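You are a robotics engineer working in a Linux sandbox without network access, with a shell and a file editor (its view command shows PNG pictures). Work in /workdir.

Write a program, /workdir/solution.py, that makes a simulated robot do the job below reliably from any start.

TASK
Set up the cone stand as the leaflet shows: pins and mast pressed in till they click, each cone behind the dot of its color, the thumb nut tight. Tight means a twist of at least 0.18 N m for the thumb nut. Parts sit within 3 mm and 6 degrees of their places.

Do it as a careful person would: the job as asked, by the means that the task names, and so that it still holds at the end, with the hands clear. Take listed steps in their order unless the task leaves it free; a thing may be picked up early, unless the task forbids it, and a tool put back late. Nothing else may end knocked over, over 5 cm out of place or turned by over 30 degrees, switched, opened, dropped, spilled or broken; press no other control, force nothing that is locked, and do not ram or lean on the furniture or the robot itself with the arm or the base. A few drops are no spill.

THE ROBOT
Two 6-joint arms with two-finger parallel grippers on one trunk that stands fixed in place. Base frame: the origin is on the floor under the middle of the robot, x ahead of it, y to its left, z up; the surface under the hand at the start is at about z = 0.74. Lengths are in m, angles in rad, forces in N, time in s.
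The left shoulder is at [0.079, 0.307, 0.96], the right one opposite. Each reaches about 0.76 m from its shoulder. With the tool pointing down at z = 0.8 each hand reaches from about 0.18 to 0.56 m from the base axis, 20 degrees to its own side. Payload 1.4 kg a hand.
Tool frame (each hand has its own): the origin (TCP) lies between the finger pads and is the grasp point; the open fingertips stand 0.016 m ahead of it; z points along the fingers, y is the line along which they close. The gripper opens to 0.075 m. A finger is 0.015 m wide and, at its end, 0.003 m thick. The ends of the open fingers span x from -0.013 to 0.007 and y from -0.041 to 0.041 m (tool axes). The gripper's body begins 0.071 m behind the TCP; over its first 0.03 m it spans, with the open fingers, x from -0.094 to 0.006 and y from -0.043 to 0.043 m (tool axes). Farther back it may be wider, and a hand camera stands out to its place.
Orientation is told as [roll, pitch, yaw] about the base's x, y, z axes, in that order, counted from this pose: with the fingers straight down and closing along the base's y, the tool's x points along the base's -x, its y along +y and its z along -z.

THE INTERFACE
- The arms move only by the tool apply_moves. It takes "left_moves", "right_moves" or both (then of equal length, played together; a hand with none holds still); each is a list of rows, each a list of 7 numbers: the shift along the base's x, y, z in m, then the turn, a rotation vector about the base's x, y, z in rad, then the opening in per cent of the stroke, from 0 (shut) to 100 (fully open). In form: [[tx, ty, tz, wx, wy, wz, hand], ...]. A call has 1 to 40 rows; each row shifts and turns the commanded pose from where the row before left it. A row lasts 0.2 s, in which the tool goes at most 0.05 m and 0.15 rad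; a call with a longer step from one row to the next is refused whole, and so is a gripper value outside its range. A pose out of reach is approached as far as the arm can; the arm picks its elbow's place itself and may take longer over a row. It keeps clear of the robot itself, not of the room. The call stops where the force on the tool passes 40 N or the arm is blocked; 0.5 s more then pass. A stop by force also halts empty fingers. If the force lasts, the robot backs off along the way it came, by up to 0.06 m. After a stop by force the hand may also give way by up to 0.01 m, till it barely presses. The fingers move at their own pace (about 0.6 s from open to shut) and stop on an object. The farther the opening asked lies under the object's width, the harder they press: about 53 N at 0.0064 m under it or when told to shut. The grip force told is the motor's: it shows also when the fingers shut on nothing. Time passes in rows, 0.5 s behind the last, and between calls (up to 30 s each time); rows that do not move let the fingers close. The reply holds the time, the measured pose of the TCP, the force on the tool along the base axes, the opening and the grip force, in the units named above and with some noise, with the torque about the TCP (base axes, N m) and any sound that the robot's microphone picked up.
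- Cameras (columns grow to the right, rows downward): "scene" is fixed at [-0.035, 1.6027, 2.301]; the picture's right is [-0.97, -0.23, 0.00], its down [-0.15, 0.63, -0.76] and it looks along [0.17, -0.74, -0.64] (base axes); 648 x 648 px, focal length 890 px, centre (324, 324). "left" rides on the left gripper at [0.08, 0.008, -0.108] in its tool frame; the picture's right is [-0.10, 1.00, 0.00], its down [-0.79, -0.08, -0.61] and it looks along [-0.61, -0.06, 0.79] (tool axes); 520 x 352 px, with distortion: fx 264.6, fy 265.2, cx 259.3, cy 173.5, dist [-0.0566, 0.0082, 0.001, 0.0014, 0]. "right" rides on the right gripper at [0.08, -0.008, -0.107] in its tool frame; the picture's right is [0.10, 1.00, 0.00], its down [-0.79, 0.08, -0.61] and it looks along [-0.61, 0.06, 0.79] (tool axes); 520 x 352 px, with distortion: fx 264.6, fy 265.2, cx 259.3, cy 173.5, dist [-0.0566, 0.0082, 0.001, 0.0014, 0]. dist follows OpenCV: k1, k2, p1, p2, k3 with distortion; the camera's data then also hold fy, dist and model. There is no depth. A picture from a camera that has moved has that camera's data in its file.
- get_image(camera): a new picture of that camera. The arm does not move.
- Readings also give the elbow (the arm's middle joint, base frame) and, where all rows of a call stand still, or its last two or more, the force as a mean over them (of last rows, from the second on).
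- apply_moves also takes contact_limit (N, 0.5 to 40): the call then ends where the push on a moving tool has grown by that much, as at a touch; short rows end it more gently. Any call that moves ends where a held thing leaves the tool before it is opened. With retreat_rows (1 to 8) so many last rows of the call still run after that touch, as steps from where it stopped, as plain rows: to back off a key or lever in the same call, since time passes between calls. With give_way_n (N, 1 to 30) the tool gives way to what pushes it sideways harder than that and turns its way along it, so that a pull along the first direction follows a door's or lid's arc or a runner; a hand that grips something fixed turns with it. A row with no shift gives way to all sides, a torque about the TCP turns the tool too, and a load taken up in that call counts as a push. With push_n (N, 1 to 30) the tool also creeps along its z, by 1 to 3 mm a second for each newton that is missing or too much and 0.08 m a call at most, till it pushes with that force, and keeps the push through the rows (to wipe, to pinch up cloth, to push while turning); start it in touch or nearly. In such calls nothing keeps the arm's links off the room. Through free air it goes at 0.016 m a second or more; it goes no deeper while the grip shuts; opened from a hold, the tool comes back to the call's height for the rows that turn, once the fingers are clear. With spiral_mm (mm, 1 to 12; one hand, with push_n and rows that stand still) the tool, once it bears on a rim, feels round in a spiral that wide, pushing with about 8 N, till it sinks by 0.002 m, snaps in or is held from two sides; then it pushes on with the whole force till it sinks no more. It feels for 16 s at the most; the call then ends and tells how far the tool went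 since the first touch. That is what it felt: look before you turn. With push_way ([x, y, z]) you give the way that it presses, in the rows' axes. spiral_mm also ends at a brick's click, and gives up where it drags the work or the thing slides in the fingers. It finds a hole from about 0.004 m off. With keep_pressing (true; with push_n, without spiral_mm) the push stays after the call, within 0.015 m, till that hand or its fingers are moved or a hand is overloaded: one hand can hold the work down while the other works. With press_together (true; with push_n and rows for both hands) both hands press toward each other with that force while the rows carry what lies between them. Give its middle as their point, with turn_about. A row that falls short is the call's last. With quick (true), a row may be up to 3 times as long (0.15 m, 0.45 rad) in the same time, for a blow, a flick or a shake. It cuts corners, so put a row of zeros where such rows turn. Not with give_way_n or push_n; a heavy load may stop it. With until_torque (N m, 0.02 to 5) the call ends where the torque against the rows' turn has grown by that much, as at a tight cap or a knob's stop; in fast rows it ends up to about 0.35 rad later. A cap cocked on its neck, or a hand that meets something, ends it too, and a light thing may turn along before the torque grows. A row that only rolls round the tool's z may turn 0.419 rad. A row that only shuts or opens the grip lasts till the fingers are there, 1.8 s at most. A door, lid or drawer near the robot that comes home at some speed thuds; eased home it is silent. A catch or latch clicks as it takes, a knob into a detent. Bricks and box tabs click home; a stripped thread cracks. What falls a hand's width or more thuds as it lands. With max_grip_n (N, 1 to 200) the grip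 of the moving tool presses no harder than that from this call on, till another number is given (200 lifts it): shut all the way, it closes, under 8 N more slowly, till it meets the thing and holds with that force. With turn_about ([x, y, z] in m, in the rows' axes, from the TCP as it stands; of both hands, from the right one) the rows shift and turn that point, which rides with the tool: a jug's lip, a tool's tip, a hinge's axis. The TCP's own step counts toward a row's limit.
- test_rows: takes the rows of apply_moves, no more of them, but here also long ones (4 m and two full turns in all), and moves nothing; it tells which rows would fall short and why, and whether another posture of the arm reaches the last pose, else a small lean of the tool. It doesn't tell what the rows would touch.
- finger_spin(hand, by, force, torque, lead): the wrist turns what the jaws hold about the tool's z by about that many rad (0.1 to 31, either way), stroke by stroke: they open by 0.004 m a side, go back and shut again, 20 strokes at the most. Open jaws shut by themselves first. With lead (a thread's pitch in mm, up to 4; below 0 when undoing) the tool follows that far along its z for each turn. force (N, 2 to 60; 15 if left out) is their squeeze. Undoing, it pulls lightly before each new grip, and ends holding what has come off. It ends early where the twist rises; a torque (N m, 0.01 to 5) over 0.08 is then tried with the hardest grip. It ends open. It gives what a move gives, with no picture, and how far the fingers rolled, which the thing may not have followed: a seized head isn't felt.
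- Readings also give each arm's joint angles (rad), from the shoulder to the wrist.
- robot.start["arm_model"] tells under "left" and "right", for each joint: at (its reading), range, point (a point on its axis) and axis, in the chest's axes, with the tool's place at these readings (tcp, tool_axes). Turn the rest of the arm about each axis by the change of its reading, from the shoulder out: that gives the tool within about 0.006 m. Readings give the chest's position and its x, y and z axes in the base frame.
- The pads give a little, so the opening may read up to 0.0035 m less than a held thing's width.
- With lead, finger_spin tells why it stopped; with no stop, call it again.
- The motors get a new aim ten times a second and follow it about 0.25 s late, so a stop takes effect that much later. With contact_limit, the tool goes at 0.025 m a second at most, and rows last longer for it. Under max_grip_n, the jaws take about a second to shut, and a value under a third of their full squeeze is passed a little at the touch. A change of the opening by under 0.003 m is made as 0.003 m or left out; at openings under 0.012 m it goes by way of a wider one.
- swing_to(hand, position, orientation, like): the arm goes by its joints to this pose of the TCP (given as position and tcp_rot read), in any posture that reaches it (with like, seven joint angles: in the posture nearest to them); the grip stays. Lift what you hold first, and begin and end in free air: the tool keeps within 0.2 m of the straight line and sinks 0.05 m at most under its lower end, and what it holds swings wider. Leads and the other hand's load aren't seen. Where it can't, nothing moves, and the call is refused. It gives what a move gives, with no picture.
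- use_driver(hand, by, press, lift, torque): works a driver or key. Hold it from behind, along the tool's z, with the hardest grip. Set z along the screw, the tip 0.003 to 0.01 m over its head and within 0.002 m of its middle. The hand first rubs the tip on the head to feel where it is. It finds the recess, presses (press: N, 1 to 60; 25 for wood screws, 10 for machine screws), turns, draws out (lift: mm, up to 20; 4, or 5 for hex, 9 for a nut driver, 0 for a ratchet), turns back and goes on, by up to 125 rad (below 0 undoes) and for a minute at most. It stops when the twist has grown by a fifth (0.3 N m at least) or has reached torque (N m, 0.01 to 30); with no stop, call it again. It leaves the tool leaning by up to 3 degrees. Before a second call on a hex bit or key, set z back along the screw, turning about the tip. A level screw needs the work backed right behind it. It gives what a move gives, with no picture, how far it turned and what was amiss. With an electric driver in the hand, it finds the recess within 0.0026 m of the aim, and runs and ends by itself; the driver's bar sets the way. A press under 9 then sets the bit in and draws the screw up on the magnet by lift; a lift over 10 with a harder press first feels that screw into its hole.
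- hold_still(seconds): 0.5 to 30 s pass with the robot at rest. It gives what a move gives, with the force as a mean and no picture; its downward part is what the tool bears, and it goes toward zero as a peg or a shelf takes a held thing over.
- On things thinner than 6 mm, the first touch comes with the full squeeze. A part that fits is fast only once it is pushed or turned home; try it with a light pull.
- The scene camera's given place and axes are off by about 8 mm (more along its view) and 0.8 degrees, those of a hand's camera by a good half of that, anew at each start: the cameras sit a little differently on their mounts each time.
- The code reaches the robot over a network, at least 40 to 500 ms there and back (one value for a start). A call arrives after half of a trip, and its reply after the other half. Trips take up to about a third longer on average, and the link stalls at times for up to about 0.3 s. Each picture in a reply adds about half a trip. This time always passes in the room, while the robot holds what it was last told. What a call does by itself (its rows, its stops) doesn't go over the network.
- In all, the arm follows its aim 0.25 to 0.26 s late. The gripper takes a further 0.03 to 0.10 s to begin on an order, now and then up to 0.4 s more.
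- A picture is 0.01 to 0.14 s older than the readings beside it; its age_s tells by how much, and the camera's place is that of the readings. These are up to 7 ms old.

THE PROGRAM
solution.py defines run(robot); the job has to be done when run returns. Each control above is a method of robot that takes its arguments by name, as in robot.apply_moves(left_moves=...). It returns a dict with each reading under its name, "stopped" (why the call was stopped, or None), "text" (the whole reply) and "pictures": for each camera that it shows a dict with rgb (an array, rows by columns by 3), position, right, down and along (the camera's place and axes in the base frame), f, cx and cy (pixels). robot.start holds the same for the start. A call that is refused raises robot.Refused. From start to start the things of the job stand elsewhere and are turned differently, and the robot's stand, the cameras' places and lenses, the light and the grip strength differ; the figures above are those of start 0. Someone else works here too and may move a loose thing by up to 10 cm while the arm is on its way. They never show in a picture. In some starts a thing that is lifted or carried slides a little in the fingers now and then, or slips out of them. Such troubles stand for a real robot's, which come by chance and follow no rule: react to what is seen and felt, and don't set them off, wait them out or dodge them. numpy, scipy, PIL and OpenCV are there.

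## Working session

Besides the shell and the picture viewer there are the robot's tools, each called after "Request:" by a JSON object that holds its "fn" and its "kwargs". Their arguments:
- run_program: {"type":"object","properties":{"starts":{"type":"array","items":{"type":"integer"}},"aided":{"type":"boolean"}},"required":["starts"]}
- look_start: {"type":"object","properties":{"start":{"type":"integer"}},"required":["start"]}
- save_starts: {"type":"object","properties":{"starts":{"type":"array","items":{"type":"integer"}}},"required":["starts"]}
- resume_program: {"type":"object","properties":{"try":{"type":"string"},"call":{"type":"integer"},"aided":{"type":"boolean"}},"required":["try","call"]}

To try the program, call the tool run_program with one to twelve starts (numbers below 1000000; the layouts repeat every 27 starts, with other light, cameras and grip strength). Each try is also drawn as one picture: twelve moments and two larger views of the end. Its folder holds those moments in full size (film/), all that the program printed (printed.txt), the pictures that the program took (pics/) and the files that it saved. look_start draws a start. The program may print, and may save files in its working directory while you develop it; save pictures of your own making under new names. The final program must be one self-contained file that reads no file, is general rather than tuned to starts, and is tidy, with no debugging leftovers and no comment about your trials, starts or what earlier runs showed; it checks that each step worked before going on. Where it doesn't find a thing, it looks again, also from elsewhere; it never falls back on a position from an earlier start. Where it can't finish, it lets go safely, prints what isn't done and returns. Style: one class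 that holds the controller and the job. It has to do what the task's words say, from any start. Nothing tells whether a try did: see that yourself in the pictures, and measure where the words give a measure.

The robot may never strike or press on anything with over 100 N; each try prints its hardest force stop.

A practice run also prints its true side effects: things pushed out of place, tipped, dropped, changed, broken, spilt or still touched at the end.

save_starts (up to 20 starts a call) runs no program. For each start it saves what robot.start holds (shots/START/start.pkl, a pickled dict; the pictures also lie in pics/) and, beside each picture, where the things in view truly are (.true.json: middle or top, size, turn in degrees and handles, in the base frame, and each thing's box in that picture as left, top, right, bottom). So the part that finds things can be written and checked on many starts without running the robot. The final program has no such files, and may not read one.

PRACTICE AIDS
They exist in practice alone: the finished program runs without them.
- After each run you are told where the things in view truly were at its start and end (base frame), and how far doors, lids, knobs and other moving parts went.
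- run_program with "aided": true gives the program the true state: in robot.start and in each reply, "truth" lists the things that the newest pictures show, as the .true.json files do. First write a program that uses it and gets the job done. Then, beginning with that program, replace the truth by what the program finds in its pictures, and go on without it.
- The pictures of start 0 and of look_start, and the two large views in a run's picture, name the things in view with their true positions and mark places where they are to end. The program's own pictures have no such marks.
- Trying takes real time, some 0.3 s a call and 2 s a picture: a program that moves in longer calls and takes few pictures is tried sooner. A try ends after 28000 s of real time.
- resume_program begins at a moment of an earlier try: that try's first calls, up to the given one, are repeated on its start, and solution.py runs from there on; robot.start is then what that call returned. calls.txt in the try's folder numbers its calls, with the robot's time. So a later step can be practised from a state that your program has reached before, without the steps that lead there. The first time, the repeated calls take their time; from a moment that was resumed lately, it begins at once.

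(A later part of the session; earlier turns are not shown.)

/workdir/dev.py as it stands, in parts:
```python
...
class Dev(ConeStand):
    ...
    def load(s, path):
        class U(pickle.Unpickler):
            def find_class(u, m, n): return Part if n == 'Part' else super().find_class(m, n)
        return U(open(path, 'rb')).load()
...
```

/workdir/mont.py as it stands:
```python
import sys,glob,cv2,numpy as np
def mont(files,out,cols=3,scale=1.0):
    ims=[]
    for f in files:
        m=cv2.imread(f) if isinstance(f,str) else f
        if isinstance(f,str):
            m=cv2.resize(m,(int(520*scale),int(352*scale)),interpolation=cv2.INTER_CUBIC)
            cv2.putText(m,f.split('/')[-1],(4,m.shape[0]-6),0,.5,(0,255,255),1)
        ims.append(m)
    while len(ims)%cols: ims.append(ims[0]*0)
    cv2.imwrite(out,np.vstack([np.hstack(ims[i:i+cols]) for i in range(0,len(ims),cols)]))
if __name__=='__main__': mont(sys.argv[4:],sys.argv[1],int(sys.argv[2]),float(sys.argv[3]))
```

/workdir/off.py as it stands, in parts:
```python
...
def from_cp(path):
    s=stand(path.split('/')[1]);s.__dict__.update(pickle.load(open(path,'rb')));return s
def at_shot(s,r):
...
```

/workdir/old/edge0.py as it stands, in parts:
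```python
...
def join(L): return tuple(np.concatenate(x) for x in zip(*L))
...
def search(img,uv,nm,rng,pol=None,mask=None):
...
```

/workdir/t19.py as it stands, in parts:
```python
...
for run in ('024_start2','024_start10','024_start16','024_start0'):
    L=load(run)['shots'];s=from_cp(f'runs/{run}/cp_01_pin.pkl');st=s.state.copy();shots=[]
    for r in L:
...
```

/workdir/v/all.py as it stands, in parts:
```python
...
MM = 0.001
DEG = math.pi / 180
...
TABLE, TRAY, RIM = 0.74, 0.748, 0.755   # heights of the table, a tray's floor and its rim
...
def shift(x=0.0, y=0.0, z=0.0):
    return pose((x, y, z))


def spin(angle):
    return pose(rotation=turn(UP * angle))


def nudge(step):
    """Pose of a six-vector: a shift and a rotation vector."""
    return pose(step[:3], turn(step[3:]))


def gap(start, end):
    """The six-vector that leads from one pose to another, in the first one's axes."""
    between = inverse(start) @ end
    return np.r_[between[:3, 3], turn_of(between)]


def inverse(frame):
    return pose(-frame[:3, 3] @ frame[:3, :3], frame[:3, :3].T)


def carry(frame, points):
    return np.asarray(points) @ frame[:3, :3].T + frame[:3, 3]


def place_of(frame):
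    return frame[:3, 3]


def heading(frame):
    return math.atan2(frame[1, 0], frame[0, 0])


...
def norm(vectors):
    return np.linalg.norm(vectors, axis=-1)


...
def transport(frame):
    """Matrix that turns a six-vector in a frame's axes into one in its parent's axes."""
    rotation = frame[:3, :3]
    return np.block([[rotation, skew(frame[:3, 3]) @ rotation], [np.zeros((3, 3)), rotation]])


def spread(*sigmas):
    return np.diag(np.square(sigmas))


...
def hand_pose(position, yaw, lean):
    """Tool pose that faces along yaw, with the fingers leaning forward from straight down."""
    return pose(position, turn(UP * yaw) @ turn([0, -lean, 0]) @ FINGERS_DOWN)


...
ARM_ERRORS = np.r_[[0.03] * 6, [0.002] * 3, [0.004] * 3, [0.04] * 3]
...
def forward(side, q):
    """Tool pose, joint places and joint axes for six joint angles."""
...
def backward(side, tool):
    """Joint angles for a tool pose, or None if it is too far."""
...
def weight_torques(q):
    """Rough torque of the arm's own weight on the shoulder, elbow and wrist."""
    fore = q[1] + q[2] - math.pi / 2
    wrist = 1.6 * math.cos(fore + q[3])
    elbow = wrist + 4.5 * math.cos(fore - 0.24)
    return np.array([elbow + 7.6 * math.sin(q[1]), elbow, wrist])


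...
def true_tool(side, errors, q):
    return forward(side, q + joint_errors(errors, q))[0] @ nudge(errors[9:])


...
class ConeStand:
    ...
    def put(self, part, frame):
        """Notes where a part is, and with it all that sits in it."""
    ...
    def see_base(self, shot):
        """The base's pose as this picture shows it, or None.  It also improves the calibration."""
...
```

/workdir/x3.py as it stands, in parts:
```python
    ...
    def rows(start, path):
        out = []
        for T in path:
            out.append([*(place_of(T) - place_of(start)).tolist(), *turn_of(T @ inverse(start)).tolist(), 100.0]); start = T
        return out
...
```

```bash
cd /workdir; python3 - <<'EOF'
import pickle,re
R=pickle.load(open('runs/026_start6/rows.pkl','rb'));cur=None
for y,z,yaw,lean,roll,t in R:
    m=re.search(r'\(row (\d+): ([^;]*); short by ([\d.]+) m',t)
    if (y,z)!=cur: print();print(y,z,end=': ');cur=(y,z)
    if not m: print(f'{yaw}/{lean}/{roll} free',end=' | ');continue
    x=.32-.006*(int(m[1])-2)+float(m[3]);why='' if 'body' in m[2] else m[2][:8]
    print(f'{yaw}/{lean}/{roll} {x*1000:.0f}{why}',end=' | ')
EOF
```

```text
0.1 0.755: 0/0/0 171 | 0/20/0 302 | 0/-20/0 157 | 45/0/0 204 | 90/0/0 466joint 6  | -90/0/0 217 | -90/20/0 217 | -90/40/0 217 | -90/0/17 234 | -90/0/-17 198 | -110/20/0 237 | 
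0.1 0.77: 0/0/0 171 | 0/20/0 302 | 0/-20/0 163 | 45/0/0 204 | 90/0/0 453joint 6  | -90/0/0 217 | -90/20/0 217 | -90/40/0 217 | -90/0/17 234 | -90/0/-17 198 | -110/20/0 237 | 
0.1 0.8: 0/0/0 172 | 0/20/0 192 | 0/-20/0 174 | 45/0/0 205 | 90/0/0 422joint 6  | -90/0/0 217 | -90/20/0 217 | -90/40/0 217 | -90/0/17 235 | -90/0/-17 198 | -110/20/0 222 | 
0.1 0.86: 0/0/0 171 | 0/20/0 171 | 0/-20/0 176 | 45/0/0 191 | 90/0/0 373joint 6  | -90/0/0 197 | -90/20/0 197 | -90/40/0 197 | -90/0/17 199 | -90/0/-17 198 | -110/20/0 198 | 
0.33 0.755: 0/0/0 206 | 0/20/0 302 | 0/-20/0 157 | 45/0/0 204 | 90/0/0 217 | -90/0/0 217 | -90/20/0 217 | -90/40/0 309joint 6  | -90/0/17 234 | -90/0/-17 198 | -110/20/0 330joint 6  | 
0.33 0.77: 0/0/0 202 | 0/20/0 302 | 0/-20/0 162 | 45/0/0 204 | 90/0/0 217 | -90/0/0 217 | -90/20/0 217 | -90/40/0 309joint 6  | -90/0/17 234 | -90/0/-17 198 | -110/20/0 330joint 6  | 
0.33 0.8: 0/0/0 204 | 0/20/0 241 | 0/-20/0 174 | 45/0/0 205 | 90/0/0 217 | -90/0/0 217 | -90/20/0 217 | -90/40/0 309joint 6  | -90/0/17 235 | -90/0/-17 198 | -110/20/0 330joint 6  | 
0.33 0.86: 0/0/0 217 | 0/20/0 255 | 0/-20/0 178 | 45/0/0 195 | 90/0/0 196 | -90/0/0 197 | -90/20/0 197 | -90/40/0 309joint 6  | -90/0/17 199 | -90/0/-17 198 | -110/20/0 330joint 6  | 
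0.4 0.77: 0/0/0 171 | 90/0/0 217 | -90/0/0 217 | 
0.44 0.77: 0/0/0 171 | 90/0/0 212 | -90/0/0 237joint 6  | 
0.48 0.77: 0/0/0 171 | 90/0/0 free | -90/0/0 315joint 6  | 
0.52 0.77: 0/0/0 free | 90/0/0 free | -90/0/0 337joint 6  | 
0.56 0.77: 0/0/0 free | 90/0/0 free | -90/0/0 353joint 6  | 
0.0 0.77: 0/0/0 172 | 90/0/0 349joint 6  | -90/0/0 217 | 
-0.1 0.77: 0/0/0 381joint 4  | 90/0/0 381joint 6  | -90/0/0 406joint 4  | 
```

```bash
cd /workdir; cat > t20.py <<'EOF'
from off import *
for run in sorted(glob.glob('runs/02[34]_*')):
    run=run[5:];L=pickle.load(open(f'runs/{run}/log.pkl','rb'))['shots'];out=[]
    for pick in (62,200,500):
        c=[r for r in L if r['n']<=pick and r['truth'] and any('stand base' in t['name'] for t in r['truth']) and r['state'][30]]
        r=c[-1];b=[t for t in r['truth'] if 'stand base' in t['name']][0];T=shift(*b['centre'][:2],TABLE)@spin((b['yaw']+90)*DEG);st=r['state']
        E=shift(*st[30:32],TABLE)@spin(st[32]);G=E@inverse(T)
        out.append(f"{(place_of(E)-place_of(T))[:2]*1000} {heading(G)/DEG:.1f} near {[round((carry(G,(.21,y,.74))[0]-.21)*1000) for y in (.35,-.35)]}")
    print(run,' | '.join(out),'j1',st[0]*1000//1,st[15]*1000//1)
EOF
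python3 t20.py
```

```text
023_start1 [ 0.9 -2.9] -0.3 near [3, 0] | [ 1.4 -4. ] -0.4 near [5, 0] | [ 1.4 -4. ] -0.4 near [5, 0] j1 22.0 4.0
023_start10 [-7.6  2.6] 0.4 near [-10, -5] | [-5.5 -1. ] 0.3 near [-8, -3] | [-5.4 -1. ] 0.3 near [-7, -3] j1 9.0 -18.0
023_start13 [-2.9  5.7] 1.2 near [-11, 3] | [-2.1  5.5] 1.1 near [-10, 4] | [-2.1  5.5] 1.1 near [-10, 4] j1 -36.0 14.0
023_start2 [-17.2  16.4] 2.9 near [-31, 4] | [-17.   12.8] 2.6 near [-30, 2] | [-16.3  13.1] 2.6 near [-29, 3] j1 -35.0 42.0
024_start0 [-3.1 -6.1] -0.7 near [2, -6] | [-3.5 -5.8] -0.4 near [-1, -5] | [-1.2 -6.6] -0.6 near [3, -4] j1 18.0 -8.0
024_start1 [ 1.  -4.1] -0.4 near [4, 0] | [ 1.8 -5. ] -0.5 near [6, 0] | [ 2.2 -5. ] -0.5 near [7, 0] j1 23.0 -2.0
024_start10 [-7.5  3. ] 0.3 near [-10, -5] | [-4.8 -0.4] 0.3 near [-7, -3] | [-1.8 -1.7] 0.2 near [-3, -1] j1 5.0 -22.0
024_start12 [ -3.1 -18.3] -3.0 near [14, -22] | [ -3.  -18.5] -3.2 near [16, -23] | [ -0.7 -18.3] -3.1 near [18, -20] j1 52.0 -55.0
024_start13 [-3.6  4.8] 1.1 near [-11, 2] | [-2.3  4.7] 0.8 near [-8, 2] | [-2.2  4.1] 0.6 near [-7, 1] j1 -35.0 14.0
024_start14 [ 3.1 25.6] 3.1 near [-20, 18] | [ 5.  24.1] 3.0 near [-18, 19] | [ 5.  24.1] 3.0 near [-18, 19] j1 -51.0 50.0
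024_start16 [-10.9   0.7] 0.2 near [-12, -10] | [-10.1   1.4] 0.1 near [-11, -10] | [-8.8  0.6] 0.1 near [-9, -8] j1 1.0 6.0
024_start2 [-14.9  14.3] 2.8 near [-29, 6] | [-15.2  15.2] 2.8 near [-29, 5] | [-13.6  13.3] 2.5 near [-26, 5] j1 -39.0 42.0
024_start7 [-3.4  4.1] 1.0 near [-12, 1] | [-3.3  3.3] 1.0 near [-12, 1] | [-2.6  2.5] 0.7 near [-9, 0] j1 3.0 21.0
024_start8 [-13.3  -5.5] -1.1 near [-7, -21] | [ -1.9 -90.3] 28.4 near [-93, 240] | [ -2.9 -89.3] 28.4 near [-95, 238] j1 51.0 -10.0
```

```bash
cd /workdir; cat > t21.py <<'EOF'
from off import *
# sights of the base in the true frame, for a better prior of the arms' errors
out={}
for run in sys.argv[1:]:
    L=load(run)['shots'];s=from_cp(f'runs/{run}/cp_01_pin.pkl');rows=[]
    if not L[0]['path']: continue
    for r in L:
        if r['n']>330 or (r['n']>64 and not r['tag'].startswith('measure')): continue
        b=[t for t in r['truth'] or () if 'stand base' in t['name']]
        if not b or r['cream'] is None: continue
        sh=at_shot(s,r);s.put(s.base,shift(*s.state[30:32],TABLE)@spin(s.state[32]));got=[]
        s.learn=lambda shot,seen,noise:got.append((seen,noise))
        s.see_base(sh)
        if got: rows.append(dict(n=r['n'],hand=r['hand'],q=r['q'],mount=sh.hand.mount,seen=got[0][0],noise=got[0][1],base=shift(*b[0]['centre'][:2],TABLE)@spin((b[0]['yaw']+90)*DEG)))
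    pickle.dump(rows,open(f'v/cal_{run}.pkl','wb'));print(run,len(rows),flush=True)
EOF
(python3 t21.py 024_start0 024_start1 024_start2 024_start7 024_start8 > v/o1.txt 2>&1 &) ; python3 t21.py 024_start10 024_start12 024_start13 024_start14 024_start16; sleep 15; cat v/o1.txt
```

```text
024_start10 68
024_start12 73
024_start13 65
024_start14 21
024_start16 70
024_start0 94
024_start1 73
024_start2 74
024_start7 60
024_start8 78
```

```bash
cd /workdir; cat > t22.py <<'EOF'
from off import *
from scipy.optimize import least_squares
def fit(rows,side,prior):
    W=[]
    for r in rows:
        lever=transport(inverse(r['mount']@r['seen']));W.append(np.linalg.cholesky(np.linalg.inv(3*r['noise']+lever@spread(*[.7*MM]*3,*[.003]*3)@lever.T+spread(*[.0005]*3,.001,.001,.005))).T)
    def res(e): return np.concatenate([w@gap(r['seen'],inverse(true_tool(side,e,r['q'])@r['mount'])@r['base']) for r,w in zip(rows,W)])
    o=least_squares(lambda e:np.r_[res(e),e/prior],np.zeros(15),x_scale=prior,loss='soft_l1');return o.x,np.sqrt(np.mean(res(o.x)**2))
if __name__=='__main__':
  E=[]
  for f in sorted(glob.glob('v/cal_024*.pkl')):
    R=pickle.load(open(f,'rb'))
    for hand,side in(('left',-1),('right',1)):
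        rows=[r for r in R if r['hand']==hand];e,rms=fit(rows,side,ARM_ERRORS*1.5);E.append(e)
        d=np.array([np.r_[place_of(true_tool(side,e,r['q']))-place_of(forward(side,r['q'])[0])] for r in rows])*1000
        print(f[10:-4],hand[0],len(rows),f'{rms:.2f}',np.int32(e[:6]*1000),(e[6:9]*1000),np.int32(e[9:]*1000),'tcp',d.mean(0),d.std(0))
  print(np.mean(E,0)*1000,np.std(E,0)*1000)
EOF
python3 t22.py
```

```text
start0 l 46 0.97 [  7 -37   5 -35   0 -11] [ 2.6  4.  -3. ] [ 0  0 -1 -7  2 22] tcp [-0.3 -3.3  0.8] [1.  0.7 1.1]
start0 r 48 0.94 [ 7  7 -4  0 22 -7] [-0.3  1.6  1.3] [ -1   0  -2  13  -3 -13] tcp [-0.4 -1.6 -0.3] [0.9 0.7 0.8]
start1 l 34 0.77 [ 21 -31  16 -38  50  21] [ 1.8  2.6 -0.5] [  0  -2  -1  -8  -2 -26] tcp [-3.7 -4.8  2.3] [1.9 1.6 1.4]
start1 r 39 0.56 [ 11 -19  17 -23  22  -7] [ 1.  -0.3  5.4] [ -1   0  -1   7   0 -15] tcp [ 0.6 -0.3  0.6] [0.9 0.9 1.1]
start10 l 34 0.88 [  1 -14 -22 -11  14   2] [1.5 7.2 0.8] [-1  0 -1 -7 -3 -3] tcp [ 0.6  0.8 -0.1] [0.7 0.7 1.4]
start10 r 34 0.91 [-24   1 -16   8 -45 -10] [0.7 3.2 1.4] [  0   0   0   8   3 -19] tcp [-0.4 -1.7 -0.1] [1.3 1.3 2.2]
start12 l 36 1.35 [ 18 -60  50 -69   9   5] [ 3.  -0.5 -7.1] [  1  -1  -1 -13  -2  -2] tcp [-1.  -7.9  3.7] [2.  2.1 1.9]
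start12 r 37 1.80 [-21  43 -21  39 -11 -55] [-1.4 -1.2 15.7] [ -3  -5   3   0  -1 -63] tcp [ 7.2 -7.5 -8.5] [3.2 4.2 2.5]
start13 l 29 0.95 [-32  -2 -17  18 -58 -10] [1.7 3.4 0.9] [-1  0 -1 -4  0 16] tcp [-0.1  6.2 -3.8] [2.1 3.3 2.5]
start13 r 36 0.59 [  2 -19  -2 -18   0 -18] [1.2 2.4 4.1] [  0   0   0   3   1 -30] tcp [2.3 0.3 1.9] [1.5 0.6 0.8]
start14 l 8 1.79 [ -8  29 -41  69 -10 -29] [ 0.8 -0.7  0.1] [-3  3  3 -7  1 33] tcp [ 1.4  4.  -4.8] [1.2 5.3 3.1]
start14 r 13 1.98 [ 13 -70  51 -66   9  10] [ 3.5 -0.9 -2.2] [ 3  1 -2  8 -6 12] tcp [0.1 4.  4.2] [2.1 3.6 1.5]
start16 l 36 1.09 [ -6  25 -44  38  27   9] [-0.9  4.7  1.8] [ -1  -1   0  -1  -1 -11] tcp [ 0.6  5.9 -2.1] [2.4 1.1 1.2]
start16 r 34 0.93 [ -4  24 -39  37  19  -1] [-0.9  3.3  1.7] [ 0  0  0 -3 -2  0] tcp [ 1.4 -4.6 -2.4] [1.9 1.2 1.5]
start2 l 36 2.26 [-27  64 -86  75   2 -14] [-1.9  8.7  2.2] [-2  0 -1  4  9 23] tcp [ 1.4 13.3 -8. ] [2.9 3.  3.4]
start2 r 38 0.84 [  3 -14   0 -20   1 -14] [1.2 2.2 0.6] [  0   0  -1  14   3 -28] tcp [0.8 0.8 1.1] [1.1 0.8 1.2]
start7 l 31 1.06 [  6   5 -21   9  35   9] [ 0.8  3.1 -0.5] [ -2   0  -2 -12  -3 -14] tcp [ 0.7  2.1 -2. ] [1.  0.6 2.2]
start7 r 29 0.75 [ 10  -8   5 -11  24 -13] [ 0.1  0.8 -1.9] [ -1   0   0  12   0 -26] tcp [ 1.2 -0.4  0. ] [0.8 0.7 0.9]
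start8 l 31 2.54 [ 12  12  48   7  36 -34] [ -1.9 -13.5   7.9] [ -1   0   6 -10 -13  75] tcp [ 4.9 -0.  -2.6] [1.3 1.9 1.6]
start8 r 47 2.59 [ -1  63 -39  64  45  -8] [-2.9  0.5 19.6] [-6 -4  0 -5  2  1] tcp [ 2.9 -7.1 -7.6] [3.6 4.3 3.9]
[-0.6 -0.1 -8.1  3.6  9.8 -8.8  0.5  1.5  2.4 -1.3 -0.6 -0.2 -0.4 -0.9 -3.5] [15.1 35.1 34.1 40.6 26.6 16.9  1.7  4.3  5.9  1.9  2.   2.1  8.7  4.5 28.6]
```

```bash
cd /workdir; cat > t23.py <<'EOF'
from off import *
from scipy.optimize import least_squares
Q0=np.array([0,1.0,1.3,.7,1.57,0])
def model(side,e,q,mode):
    je=e[:6]+np.r_[0,e[6:9]*weight_torques(q),0,0]
    if mode>=1: je=je+e[18:24]*(q-Q0)
    if mode>=2: je=je+e[24:30]*((q-Q0)**2-.2)
    return forward(side,q+je)[0]@nudge(e[9:15])
def fit(rows,side,mode):
    prior=np.r_[[.05]*6,[.004]*3,[.004]*3,.012,.012,.03,.001,.001,.006,[.03]*6*(mode>=1),[.02]*6*(mode>=2)];W=[]
    for r in rows:
        lever=transport(inverse(r['mount']@r['seen']));W.append(np.linalg.cholesky(np.linalg.inv(3*r['noise']+lever@spread(*[.7*MM]*3,*[.003]*3)@lever.T)).T)
    def res(e): return np.concatenate([w@gap(r['seen'],inverse(model(side,e,r['q'],mode)@r['mount'])@r['base']@shift(*e[15:17])@spin(e[17])) for r,w in zip(rows,W)])
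    o=least_squares(lambda e:np.r_[res(e),e/prior],np.zeros(len(prior)),x_scale=prior,loss='soft_l1',max_nfev=12);return o.x,np.sqrt(np.mean(res(o.x)**2))
for k,hand in eval(sys.argv[1]):
    R=pickle.load(open(f'v/cal_024_start{k}.pkl','rb'));side=1 if hand=='r' else -1
    rows=[r for r in R if r['hand'][0]==hand and norm(gap(r['base'],R[-1]['base']))<.004 or r['hand'][0]==hand and r['n']<64 and k!=2]
    for mode in(0,1,2):
        e,rms=fit(rows,side,mode);print(k,hand,len(rows),f'{rms:.2f}',*[np.int32(np.round(x*1000)) for x in (e[:6],e[6:9],e[9:15],e[15:18],e[18:24],e[24:30])],flush=True)
EOF
(python3 t23.py "[(2,'l'),(12,'l'),(12,'r')]" > v/o1.txt 2>&1 &) ; python3 t23.py "[(16,'l'),(0,'l'),(14,'r'),(10,'r')]"; sleep 5; cat v/o1.txt
```

```text
16 l 36 0.79 [ -3  -3 -15  32  27  21] [ 0  5 -3] [-1 -1 -1 -5 -3 -4] [-7  2  3] [] []
16 l 36 0.75 [  2  -1 -12  29  25  22] [0 4 2] [-1 -2 -1 -7 -3 -4] [-7  1  2] [-5  1  1  4 -5 -2] []
16 l 36 0.71 [  2   2 -16  27  24  22] [0 4 2] [-2 -1 -1 -7 -2 -4] [-6  1  2] [-7 -3 -1  6 -5  0] [ 1 -4  5 -2  0  3]
0 l 46 1.07 [  8 -21 -16 -29   0 -28] [ 2  5 -3] [-1  0 -1 -5  2 10] [ 2 -2 -6] [] []
0 l 46 1.03 [  3  -9  -4 -21  -2 -27] [0 4 3] [-2  0  1 -8 -9  9] [ 0  0 -4] [  7  13  -2  -1 -19   6] []
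0 l 46 1.00 [  2 -13 -25 -27  -2 -27] [ 0 10  3] [-2  0  0 -7 -8  9] [ 0  0 -3] [  8   4  -2  -1 -16   6] [ -1 -10   9   7   0   2]
14 r 13 0.85 [  4 -10  -8 -68   7   7] [1 2 3] [-2  0 -2  7 -5  2] [15  0  6] [] []
14 r 13 1.83 [  9 -32  37 -48   8  15] [0 1 0] [ 2  0  1  7 -8  5] [0 0 3] [ 15  21  -5 -14  -6   5] []
14 r 13 0.94 [  6 -24   7 -56   7   7] [0 2 1] [ 0  0  1  6 -7  2] [ 9  1 10] [  5  -9 -12   1  -5   2] [ -1 -13  22  -8  -2   0]
10 r 34 0.97 [-25  -7  -9   7 -47 -23] [1 3 1] [  0   1  -1   7   4 -10] [-2 -1  2] [] []
10 r 34 0.91 [-26 -40  -9  11 -49 -23] [4 2 4] [ -1   1   0   8   2 -10] [-2 -1  0] [  0 -14   5   2  -9  -1] []
10 r 34 0.87 [-24 -13 -20  10 -48 -23] [1 5 6] [ -1   1   0   8   0 -11] [-1 -1  0] [ -6 -12   1   2  -8   2] [ 5 -9  2 -2  0  3]
2 l 36 2.60 [-24  48 -46  76   4 -25] [-1  2  0] [-2  1  0  1  8  7] [-1  0  4] [] []
2 l 36 2.10 [-11  25 -38  74   7 -24] [0 1 1] [-1  1  0  3  9  5] [-1  0  4] [-16 -25 -15  -9  20  -6] []
2 l 36 2.01 [-10  26 -41  77   8 -23] [1 0 1] [-1  1  0  4  7  5] [-1  0  4] [-15 -20  -9 -11  20  -4] [-5  9 -6 -9  3  5]
12 l 33 0.74 [ 12 -23  -4 -60   9  -7] [ 2  3 -2] [ 0  0 -1 -8  0  3] [ 10  -2 -15] [] []
12 l 33 0.73 [  5 -27   5 -63   8  -8] [2 1 1] [ 0  0 -1 -8  0  3] [ 12   0 -10] [ 0 -5 -2  2 -2  0] []
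12 l 33 0.72 [  6 -29   2 -64   8  -8] [2 2 1] [ 0  0 -1 -8  0  3] [12  0 -9] [-2 -8 -3  2 -2  0] [ 1 -2  2  0 -3  1]
12 r 37 1.09 [-13   0  12  44 -11 -89] [ 1 -2 10] [  1  -1   1   6   0 -19] [-14  -3  -4] [] []
12 r 37 1.30 [-14  -2 -23  53 -15 -87] [2 0 1] [ -1   0   2   7  -5 -25] [ -5  -1 -10] [-14 -22  -4 -13 -12  -3] []
12 r 37 1.07 [ -2  -2 -36  50 -14 -86] [2 3 2] [  0   0   2   8  -4 -23] [ -6  -1 -12] [-32 -17   0  -7 -15  -7] [11  3 -2 17 -4  9]
```

```bash
cd /workdir; cat > t23.py <<'EOF'
from off import *
from scipy.optimize import least_squares
def model(side,e,q,mode):
    je=e[:6]+np.r_[0,e[6:9]*weight_torques(q),0,0]
    f=forward(side,q+je)[0]
    if mode==1: f[:3,3]+=e[18:21]
    if mode==2: f[:3,:3]=forward(side,q+je+np.r_[0,0,0,e[18:21]])[0][:3,:3]
    return f@nudge(e[9:15])
def fit(rows,side,mode):
    prior=np.r_[[.05 if mode<2 else .015]*6,[.004]*3,[.004]*3,.012,.012,.03,.001,.001,.006,[[],[.015]*3,[.05]*3][mode]];W=[]
    for r in rows:
        lever=transport(inverse(r['mount']@r['seen']));W.append(np.linalg.cholesky(np.linalg.inv(3*r['noise']+lever@spread(*[.7*MM]*3,*[.003]*3)@lever.T)).T)
    def res(e): return np.concatenate([w@gap(r['seen'],inverse(model(side,e,r['q'],mode)@r['mount'])@r['base']@shift(*e[15:17])@spin(e[17])) for r,w in zip(rows,W)])
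    def rob(r): return r/(1+(r/3)**2)**.25
    o=least_squares(lambda e:np.r_[rob(res(e)),e/prior],np.zeros(len(prior)),x_scale=prior,max_nfev=12);return o.x,np.sqrt(np.mean(res(o.x)**2))
if __name__=='__main__':
  for k,hand in eval(sys.argv[1]):
    R=pickle.load(open(f'v/cal_024_start{k}.pkl','rb'));side=1 if hand=='r' else -1
    rows=[r for r in R if r['hand'][0]==hand and (k!=8 or r['n']<100)]
    for mode in(0,1,2):
        e,rms=fit(rows,side,mode);print(k,hand,len(rows),f'{rms:.2f}',*[np.int32(np.round(x*1000)) for x in (e[:6],e[6:9],e[9:15],e[15:18],e[18:24])],flush=True)
EOF
(python3 t23.py "[(2,'l'),(12,'l'),(12,'r'),(13,'l')]" > v/o1.txt 2>&1 &) ; python3 t23.py "[(16,'l'),(1,'l'),(14,'r'),(10,'r'),(8,'l'),(8,'r')]"; sleep 5; cat v/o1.txt
```

```text
16 l 36 0.83 [ -8   2 -22  33  27  20] [ 0  5 -1] [-1 -1  0 -4 -2 -4] [-4  3  6] []
16 l 36 0.75 [  1 -17  -6  38  27  22] [ 1  3 -2] [-1 -1 -3 -5 -3 -5] [0 0 0] [ 9 -2 -4]
16 l 36 0.84 [-11  -2 -15  27  18   3] [ 0  4 -1] [-1 -2  0 -2 -3 -5] [-4  3  7] [ 5 11 14]
1 l 34 0.88 [ 22 -29   6 -37  50  35] [2 3 1] [ -1  -1   0  -6  -2 -10] [ 1 -1 -7] []
1 l 34 0.86 [ 17 -20  -2 -37  49  32] [1 3 2] [ -2  -1   0  -5   0 -10] [ 0  0 -5] [-6  1  0]
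1 l 34 0.86 [ 15 -23   3 -26  28   4] [1 3 0] [ -2  -2  -1  -2   1 -10] [ 1 -1 -3] [-12  24  28]
14 r 13 1.38 [ 13 -41  29 -73   8  10] [ 2  0 -1] [ 1  0 -3  7 -6  4] [ 6  2 11] []
14 r 13 0.77 [ -1 -15  -9 -61   8   9] [1 2 3] [-1  0 -2  7 -5  2] [0 0 1] [-16   2  -1]
14 r 13 1.10 [ 10  10   3 -23   2   0] [ 0 -3  0] [-1  1 -6  7 -3  3] [ 5  1 10] [-48   6   9]
10 r 34 0.96 [-25  -6 -11   7 -46 -22] [1 3 2] [  0   1  -1   6   3 -10] [-2 -1  2] []
10 r 34 0.90 [-26 -21  -7  19 -47 -21] [2 2 3] [ -2   1  -4   7   4 -10] [0 0 0] [ 3  3 -7]
10 r 34 0.84 [-29   9 -17  20 -59  -2] [1 2 2] [ 0  0 -2  3  1 -8] [-2 -1 -1] [-15  17 -23]
8 l 13 0.80 [ 25  -2 -17  -2  51 -85] [0 3 2] [-2  1 -1 -4  0 27] [ -3   2 -10] []
8 l 13 0.71 [ 18 -12  -2  -5  52 -84] [1 2 1] [-1  1 -1 -4 -1 27] [ 0  0 -2] [ 3 -7  0]
8 l 13 0.86 [ 15  -3 -13  -1  30 -10] [0 1 2] [-1  4  0 -2  0 29] [-2  2 -7] [  1  22 -80]
8 r 15 1.39 [-10  27 -34  62  33   0] [-1  4  6] [-3  0  0  1  1  1] [-5 -4 -9] []
8 r 15 0.73 [ 10 -23   2  66  31   6] [1 3 2] [-2  1 -4  4  2  0] [0 0 6] [20  1 -7]
8 r 15 1.41 [-17   1  -3  35  14   0] [0 2 7] [-2  0  1 -2  0 -1] [ -4  -3 -10] [23 20 -3]
2 l 36 1.47 [-26  18 -41  71   1 -13] [0 8 3] [-2 -1  0 -3  4  6] [-9  6 19] []
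2 l 36 1.04 [  4 -24   4  73   0  -4] [ 2  6 -3] [-1 -1 -3 -8  1  4] [0 0 1] [25  1 -4]
2 l 36 1.44 [-32  -2 -23  53 -20  -4] [0 7 6] [-1  0  2  0  1  5] [-9  5 23] [ 20  24 -13]
12 l 36 0.89 [ 17 -34  10 -61  10  -4] [ 2  2 -3] [ 1  0 -1 -8 -1  1] [  6  -3 -16] []
12 l 36 0.77 [  0 -18  -6 -62   8  -9] [ 1  3 -1] [ 0  0 -1 -7  0  3] [ 0  0 -6] [-14  -2   1]
12 l 36 0.90 [ 14 -15  -2 -44   3  -1] [ 1  2 -4] [ 0  0 -2 -7  1  2] [  6  -2 -15] [-17   7  -5]
12 r 37 1.28 [-20  16   0  42 -12 -84] [ 0 -1 11] [  0  -1   1   5   0 -27] [-8 -3 -9] []
12 r 37 0.94 [  0 -19  18  52 -13 -78] [ 2 -2  9] [ -2  -1  -3   7   2 -26] [0 0 5] [19  1 -6]
12 r 37 1.18 [-24  23  -2  46 -27 -10] [ 0 -1  8] [  0  -5   0   2   0 -27] [ -9  -3 -11] [ -6  17 -75]
13 l 29 0.96 [-31 -16  -4  17 -59 -15] [2 3 1] [-1  0 -1 -6  0  6] [-3  1  5] []
13 l 29 0.91 [-22 -31   9  18 -57 -11] [3 3 0] [ 0  0 -1 -7 -1  5] [0 0 2] [ 8  1 -1]
13 l 29 0.93 [-33 -12  -6  20 -66  -2] [2 3 1] [-1  1 -1 -4  0  5] [-3  1  5] [ -4   9 -15]
```

```bash
cd /workdir; cat > t24.py <<'EOF'
from t23 import *
out=[]
for k in eval(sys.argv[1]):
  for hand in 'lr':
    R=pickle.load(open(f'v/cal_024_start{k}.pkl','rb'));side=1 if hand=='r' else -1
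    rows=[r for r in R if r['hand'][0]==hand and (k!=8 or r['n']<100)]
    e,rms=fit(rows,side,1);st=pickle.load(open(f'shots/{k}/start.pkl','rb'));q0=np.delete(st[('right' if hand=='r' else 'left')+'_joint angles'],2)
    out.append((k,side,e,rms,q0))
pickle.dump(out,open(sys.argv[2],'wb'))
EOF
(python3 t24.py "[0,1,2,7,8]" v/e1.pkl &) ; python3 t24.py "[10,12,13,14,16]" v/e2.pkl; sleep 8; cat > t25.py <<'EOF'
from t23 import *
O=pickle.load(open('v/e1.pkl','rb'))+pickle.load(open('v/e2.pkl','rb'));E=[]
for k,side,e,rms,q0 in O:
    d=lambda q:(place_of(model(side,e,q,1))-place_of(forward(side,q)[0]))*1000
    print(k,side,f'{rms:.2f}',*[np.int32(np.round(x*1000)) for x in (e[:6],e[6:9],e[9:15],e[18:21])],'start',d(q0))
    E.append(e*np.r_[[1]*10,side,1,side,1,side,1,side,side,1,side,1])
print('mean',np.mean(E,0)*1000,'\nsd',np.std(E,0)*1000)
for x,y,z,lean in itertools.product((.3,.36,.42,.5),(.3,.15),(.82,.96),(0,20)):
    D=[(place_of(model(side,e,q,1))-place_of(forward(side,q)[0]))*1000*(1,side,1) for k,side,e,rms,q0 in O for q in [backward(side,hand_pose((x,-y*side,z),0,lean*DEG))] if q is not None]
    if D: print(x,y,z,lean,np.mean(D,0),np.std(D,0))
EOF
python3 t25.py
```

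```text
Traceback (most recent call last):
  File "/workdir/t24.py", line 1, in <module>
    from t23 import *
  File "/workdir/t23.py", line 1, in <module>
    from off import *
  File "/workdir/off.py", line 5, in <module>
    np.set_printoptions(precision=1, suppress=True, linewidth=170)
    ^^
NameError: name 'np' is not defined
Traceback (most recent call last):
  File "/workdir/t25.py", line 2, in <module>
    O=pickle.load(open('v/e1.pkl','rb'))+pickle.load(open('v/e2.pkl','rb'));E=[]
                  ~~~~^^^^^^^^^^^^^^^^^
FileNotFoundError: [Errno 2] No such file or directory: 'v/e1.pkl'
```

```bash
cd /workdir; python3 - <<'EOF'
t=open('off.py').read().split('\n')
t[1]="import os;_src=''.join(open(f).read() for f in sorted(glob.glob('/workdir/src/[a-z]_*.py')));open(f'/workdir/v/all{os.getpid()}','w').write(_src);os.replace(f'/workdir/v/all{os.getpid()}','/workdir/v/all.py');exec(compile(_src,'/workdir/v/all.py','exec'))"
open('off.py','w').write('\n'.join(t))
EOF
python3 t24.py "[0,1,2,7,8]" v/e1.pkl; python3 t25.py
```

```text
0 -1 1.05 [  8 -24 -12 -23   0 -28] [ 2  3 -1] [-2  0 -3 -5  2  9] [-3  2 -4] start [4.9 3.3 0.6]
0 1 0.87 [  3 -17  11   0  23 -18] [1 2 1] [ 0  0 -3 10 -4 -7] [5 3 0] start [ 0.9 -0.5  1. ]
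1 -1 0.86 [ 17 -20  -2 -37  49  32] [1 3 2] [ -2  -1   0  -5   0 -10] [-6  1  0] start [ 1.2  4.9 -0.3]
1 1 0.58 [ 10 -16  16 -24  24 -20] [1 0 6] [-1  0 -2  5 -2 -7] [0 1 0] start [ 2.6 -0.9  0.5]
2 -1 1.04 [  4 -24   4  73   0  -4] [ 2  6 -3] [-1 -1 -3 -8  1  4] [25  1 -4] start [ 10.9 -19.1  -1.7]
2 1 0.81 [ -5 -21   0 -15   3 -35] [2 2 3] [ -1   0  -3  10   2 -13] [-3  4 -4] start [1.2 2.5 0.2]
7 -1 1.07 [ 13 -28   1   6  34  22] [ 2  4 -3] [ -2  -1  -3 -14  -4  -6] [ 7 -1 -4] start [ 2.  -3.6  0.8]
7 1 0.62 [  0 -13   5  -9  26 -35] [ 1  1 -1] [ -1   0  -4   9  -3 -12] [ 0  6 -3] start [2.1 0.1 0.5]
8 -1 0.71 [ 18 -12  -2  -5  52 -84] [1 2 1] [-1  1 -1 -4 -1 27] [ 3 -7  0] start [1.5 0.9 3.7]
8 1 0.73 [ 10 -23   2  66  31   6] [1 3 2] [-2  1 -4  4  2  0] [20  1 -7] start [  9.5 -13.3  -1. ]
10 -1 0.96 [  8 -22  -9 -14  13   9] [2 6 0] [ -1   0  -1 -10  -4  -2] [3 1 1] start [ 3.2 -0.2  0.5]
10 1 0.90 [-26 -21  -7  19 -47 -21] [2 2 3] [ -2   1  -4   7   4 -10] [ 3  3 -7] start [1.7 0.1 1.4]
12 -1 0.77 [  0 -18  -6 -62   8  -9] [ 1  3 -1] [ 0  0 -1 -7  0  3] [-14  -2   1] start [-4.4  7.3  1.5]
12 1 0.94 [  0 -19  18  52 -13 -78] [ 2 -2  9] [ -2  -1  -3   7   2 -26] [19  1 -6] start [  8.4 -11.9  -1.3]
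13 -1 0.91 [-22 -31   9  18 -57 -11] [3 3 0] [ 0  0 -1 -7 -1  5] [ 8  1 -1] start [ 1.9 -8.2 -1.3]
13 1 0.58 [  5 -21  -8 -13   0 -39] [1 2 5] [ -2  -1  -3   1   1 -12] [ 0  0 -4] start [ 2.3 -0.7  0.7]
14 -1 0.83 [  7 -26  16  66 -11 -37] [ 2 -2 -1] [  1   1   0 -10  -1  12] [19 -1 -5] start [ 3.9 -9.1 -0.2]
14 1 0.77 [ -1 -15  -9 -61   8   9] [1 2 3] [-1  0 -2  7 -5  2] [-16   2  -1] start [0.7 5.3 0.9]
16 -1 0.75 [  1 -17  -6  38  27  22] [ 1  3 -2] [-1 -1 -3 -5 -3 -5] [ 9 -2 -4] start [ 0.1 -8.5  1.4]
16 1 0.64 [ 6 -7 -4 39 19  6] [1 1 0] [-1  0 -2  2  0  1] [ 9  0 -3] start [ 3.9 -6.1  1. ]
mean [  2.9 -19.6   0.8   5.6   9.5 -15.7   1.5   2.2   1.   -1.2   0.2  -2.3   6.8  -0.5  -6.1  -0.   -0.    2.2   4.5   1.3  -2.8] 
sd [10.6  5.5  9.  39.  26.8 30.   0.5  2.1  3.   0.7  0.7  1.2  3.1  2.5  9.4  0.   0.   3.  10.4  2.3  2.5]
0.3 0.3 0.82 0 [ 2.7 -0.   1.2] [2.  1.9 0.8]
0.3 0.3 0.82 20 [ 1.5 -0.   0.7] [1.9 1.9 3.5]
0.3 0.3 0.96 0 [ 1.6 -0.   0.5] [1.8 1.9 0.8]
0.3 0.3 0.96 20 [ 0.4 -0.  -0.4] [1.7 1.9 3.7]
0.3 0.15 0.82 0 [ 3.1 -1.4  0.9] [2.  5.  0.8]
0.3 0.15 0.82 20 [ 2.3 -1.8  1. ] [2.2 6.  3.3]
0.3 0.15 0.96 0 [ 2.5 -1.8  0.3] [2.1 4.8 0.8]
0.3 0.15 0.96 20 [ 1.5 -2.3  0. ] [2.4 5.7 3.4]
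0.36 0.3 0.82 0 [2.3 0.1 1.1] [2.  1.4 0.9]
0.36 0.3 0.82 20 [1.1 0.1 0.8] [1.8 1.4 3.5]
0.36 0.3 0.96 0 [1.7 0.1 0.5] [1.8 1.4 0.8]
0.36 0.3 0.96 20 [ 0.2  0.1 -0.1] [1.7 1.4 3.6]
0.36 0.15 0.82 0 [ 2.6 -1.2  0.7] [1.8 4.2 0.8]
0.36 0.15 0.82 20 [ 1.7 -1.5  0.8] [1.7 4.9 3.4]
0.36 0.15 0.96 0 [ 2.4 -1.3  0.2] [1.9 4.  0.8]
0.36 0.15 0.96 20 [ 1.1 -1.8 -0. ] [1.9 4.7 3.5]
0.42 0.3 0.82 0 [2.  0.3 0.6] [1.9 1.1 1. ]
0.42 0.3 0.82 20 [0.8 0.3 0.5] [1.8 1.1 3.5]
0.42 0.3 0.96 0 [2.  0.3 0.3] [1.9 1.1 1. ]
0.42 0.3 0.96 20 [ 0.3  0.3 -0.2] [1.7 1.1 3.6]
0.42 0.15 0.82 0 [ 2.3 -0.9  0.1] [1.7 3.6 1. ]
0.42 0.15 0.82 20 [ 1.2 -1.3  0.3] [1.5 4.2 3.5]
0.42 0.15 0.96 0 [ 2.6 -0.8 -0.1] [1.8 3.4 0.9]
0.42 0.15 0.96 20 [ 0.9 -1.4 -0.3] [1.6 4.  3.5]
0.5 0.3 0.82 0 [ 2.   0.5 -0.5] [1.9 1.2 1.4]
0.5 0.3 0.82 20 [ 0.4  0.5 -0.4] [1.8 1.2 3.6]
0.5 0.3 0.96 20 [ 0.6  0.5 -0.8] [1.7 1.2 3.7]
0.5 0.15 0.82 0 [ 2.3 -0.5 -1. ] [1.6 3.1 1.4]
0.5 0.15 0.82 20 [ 0.7 -0.9 -0.8] [1.4 3.6 3.7]
0.5 0.15 0.96 20 [ 1.2 -0.7 -1. ] [1.4 3.4 3.7]
```

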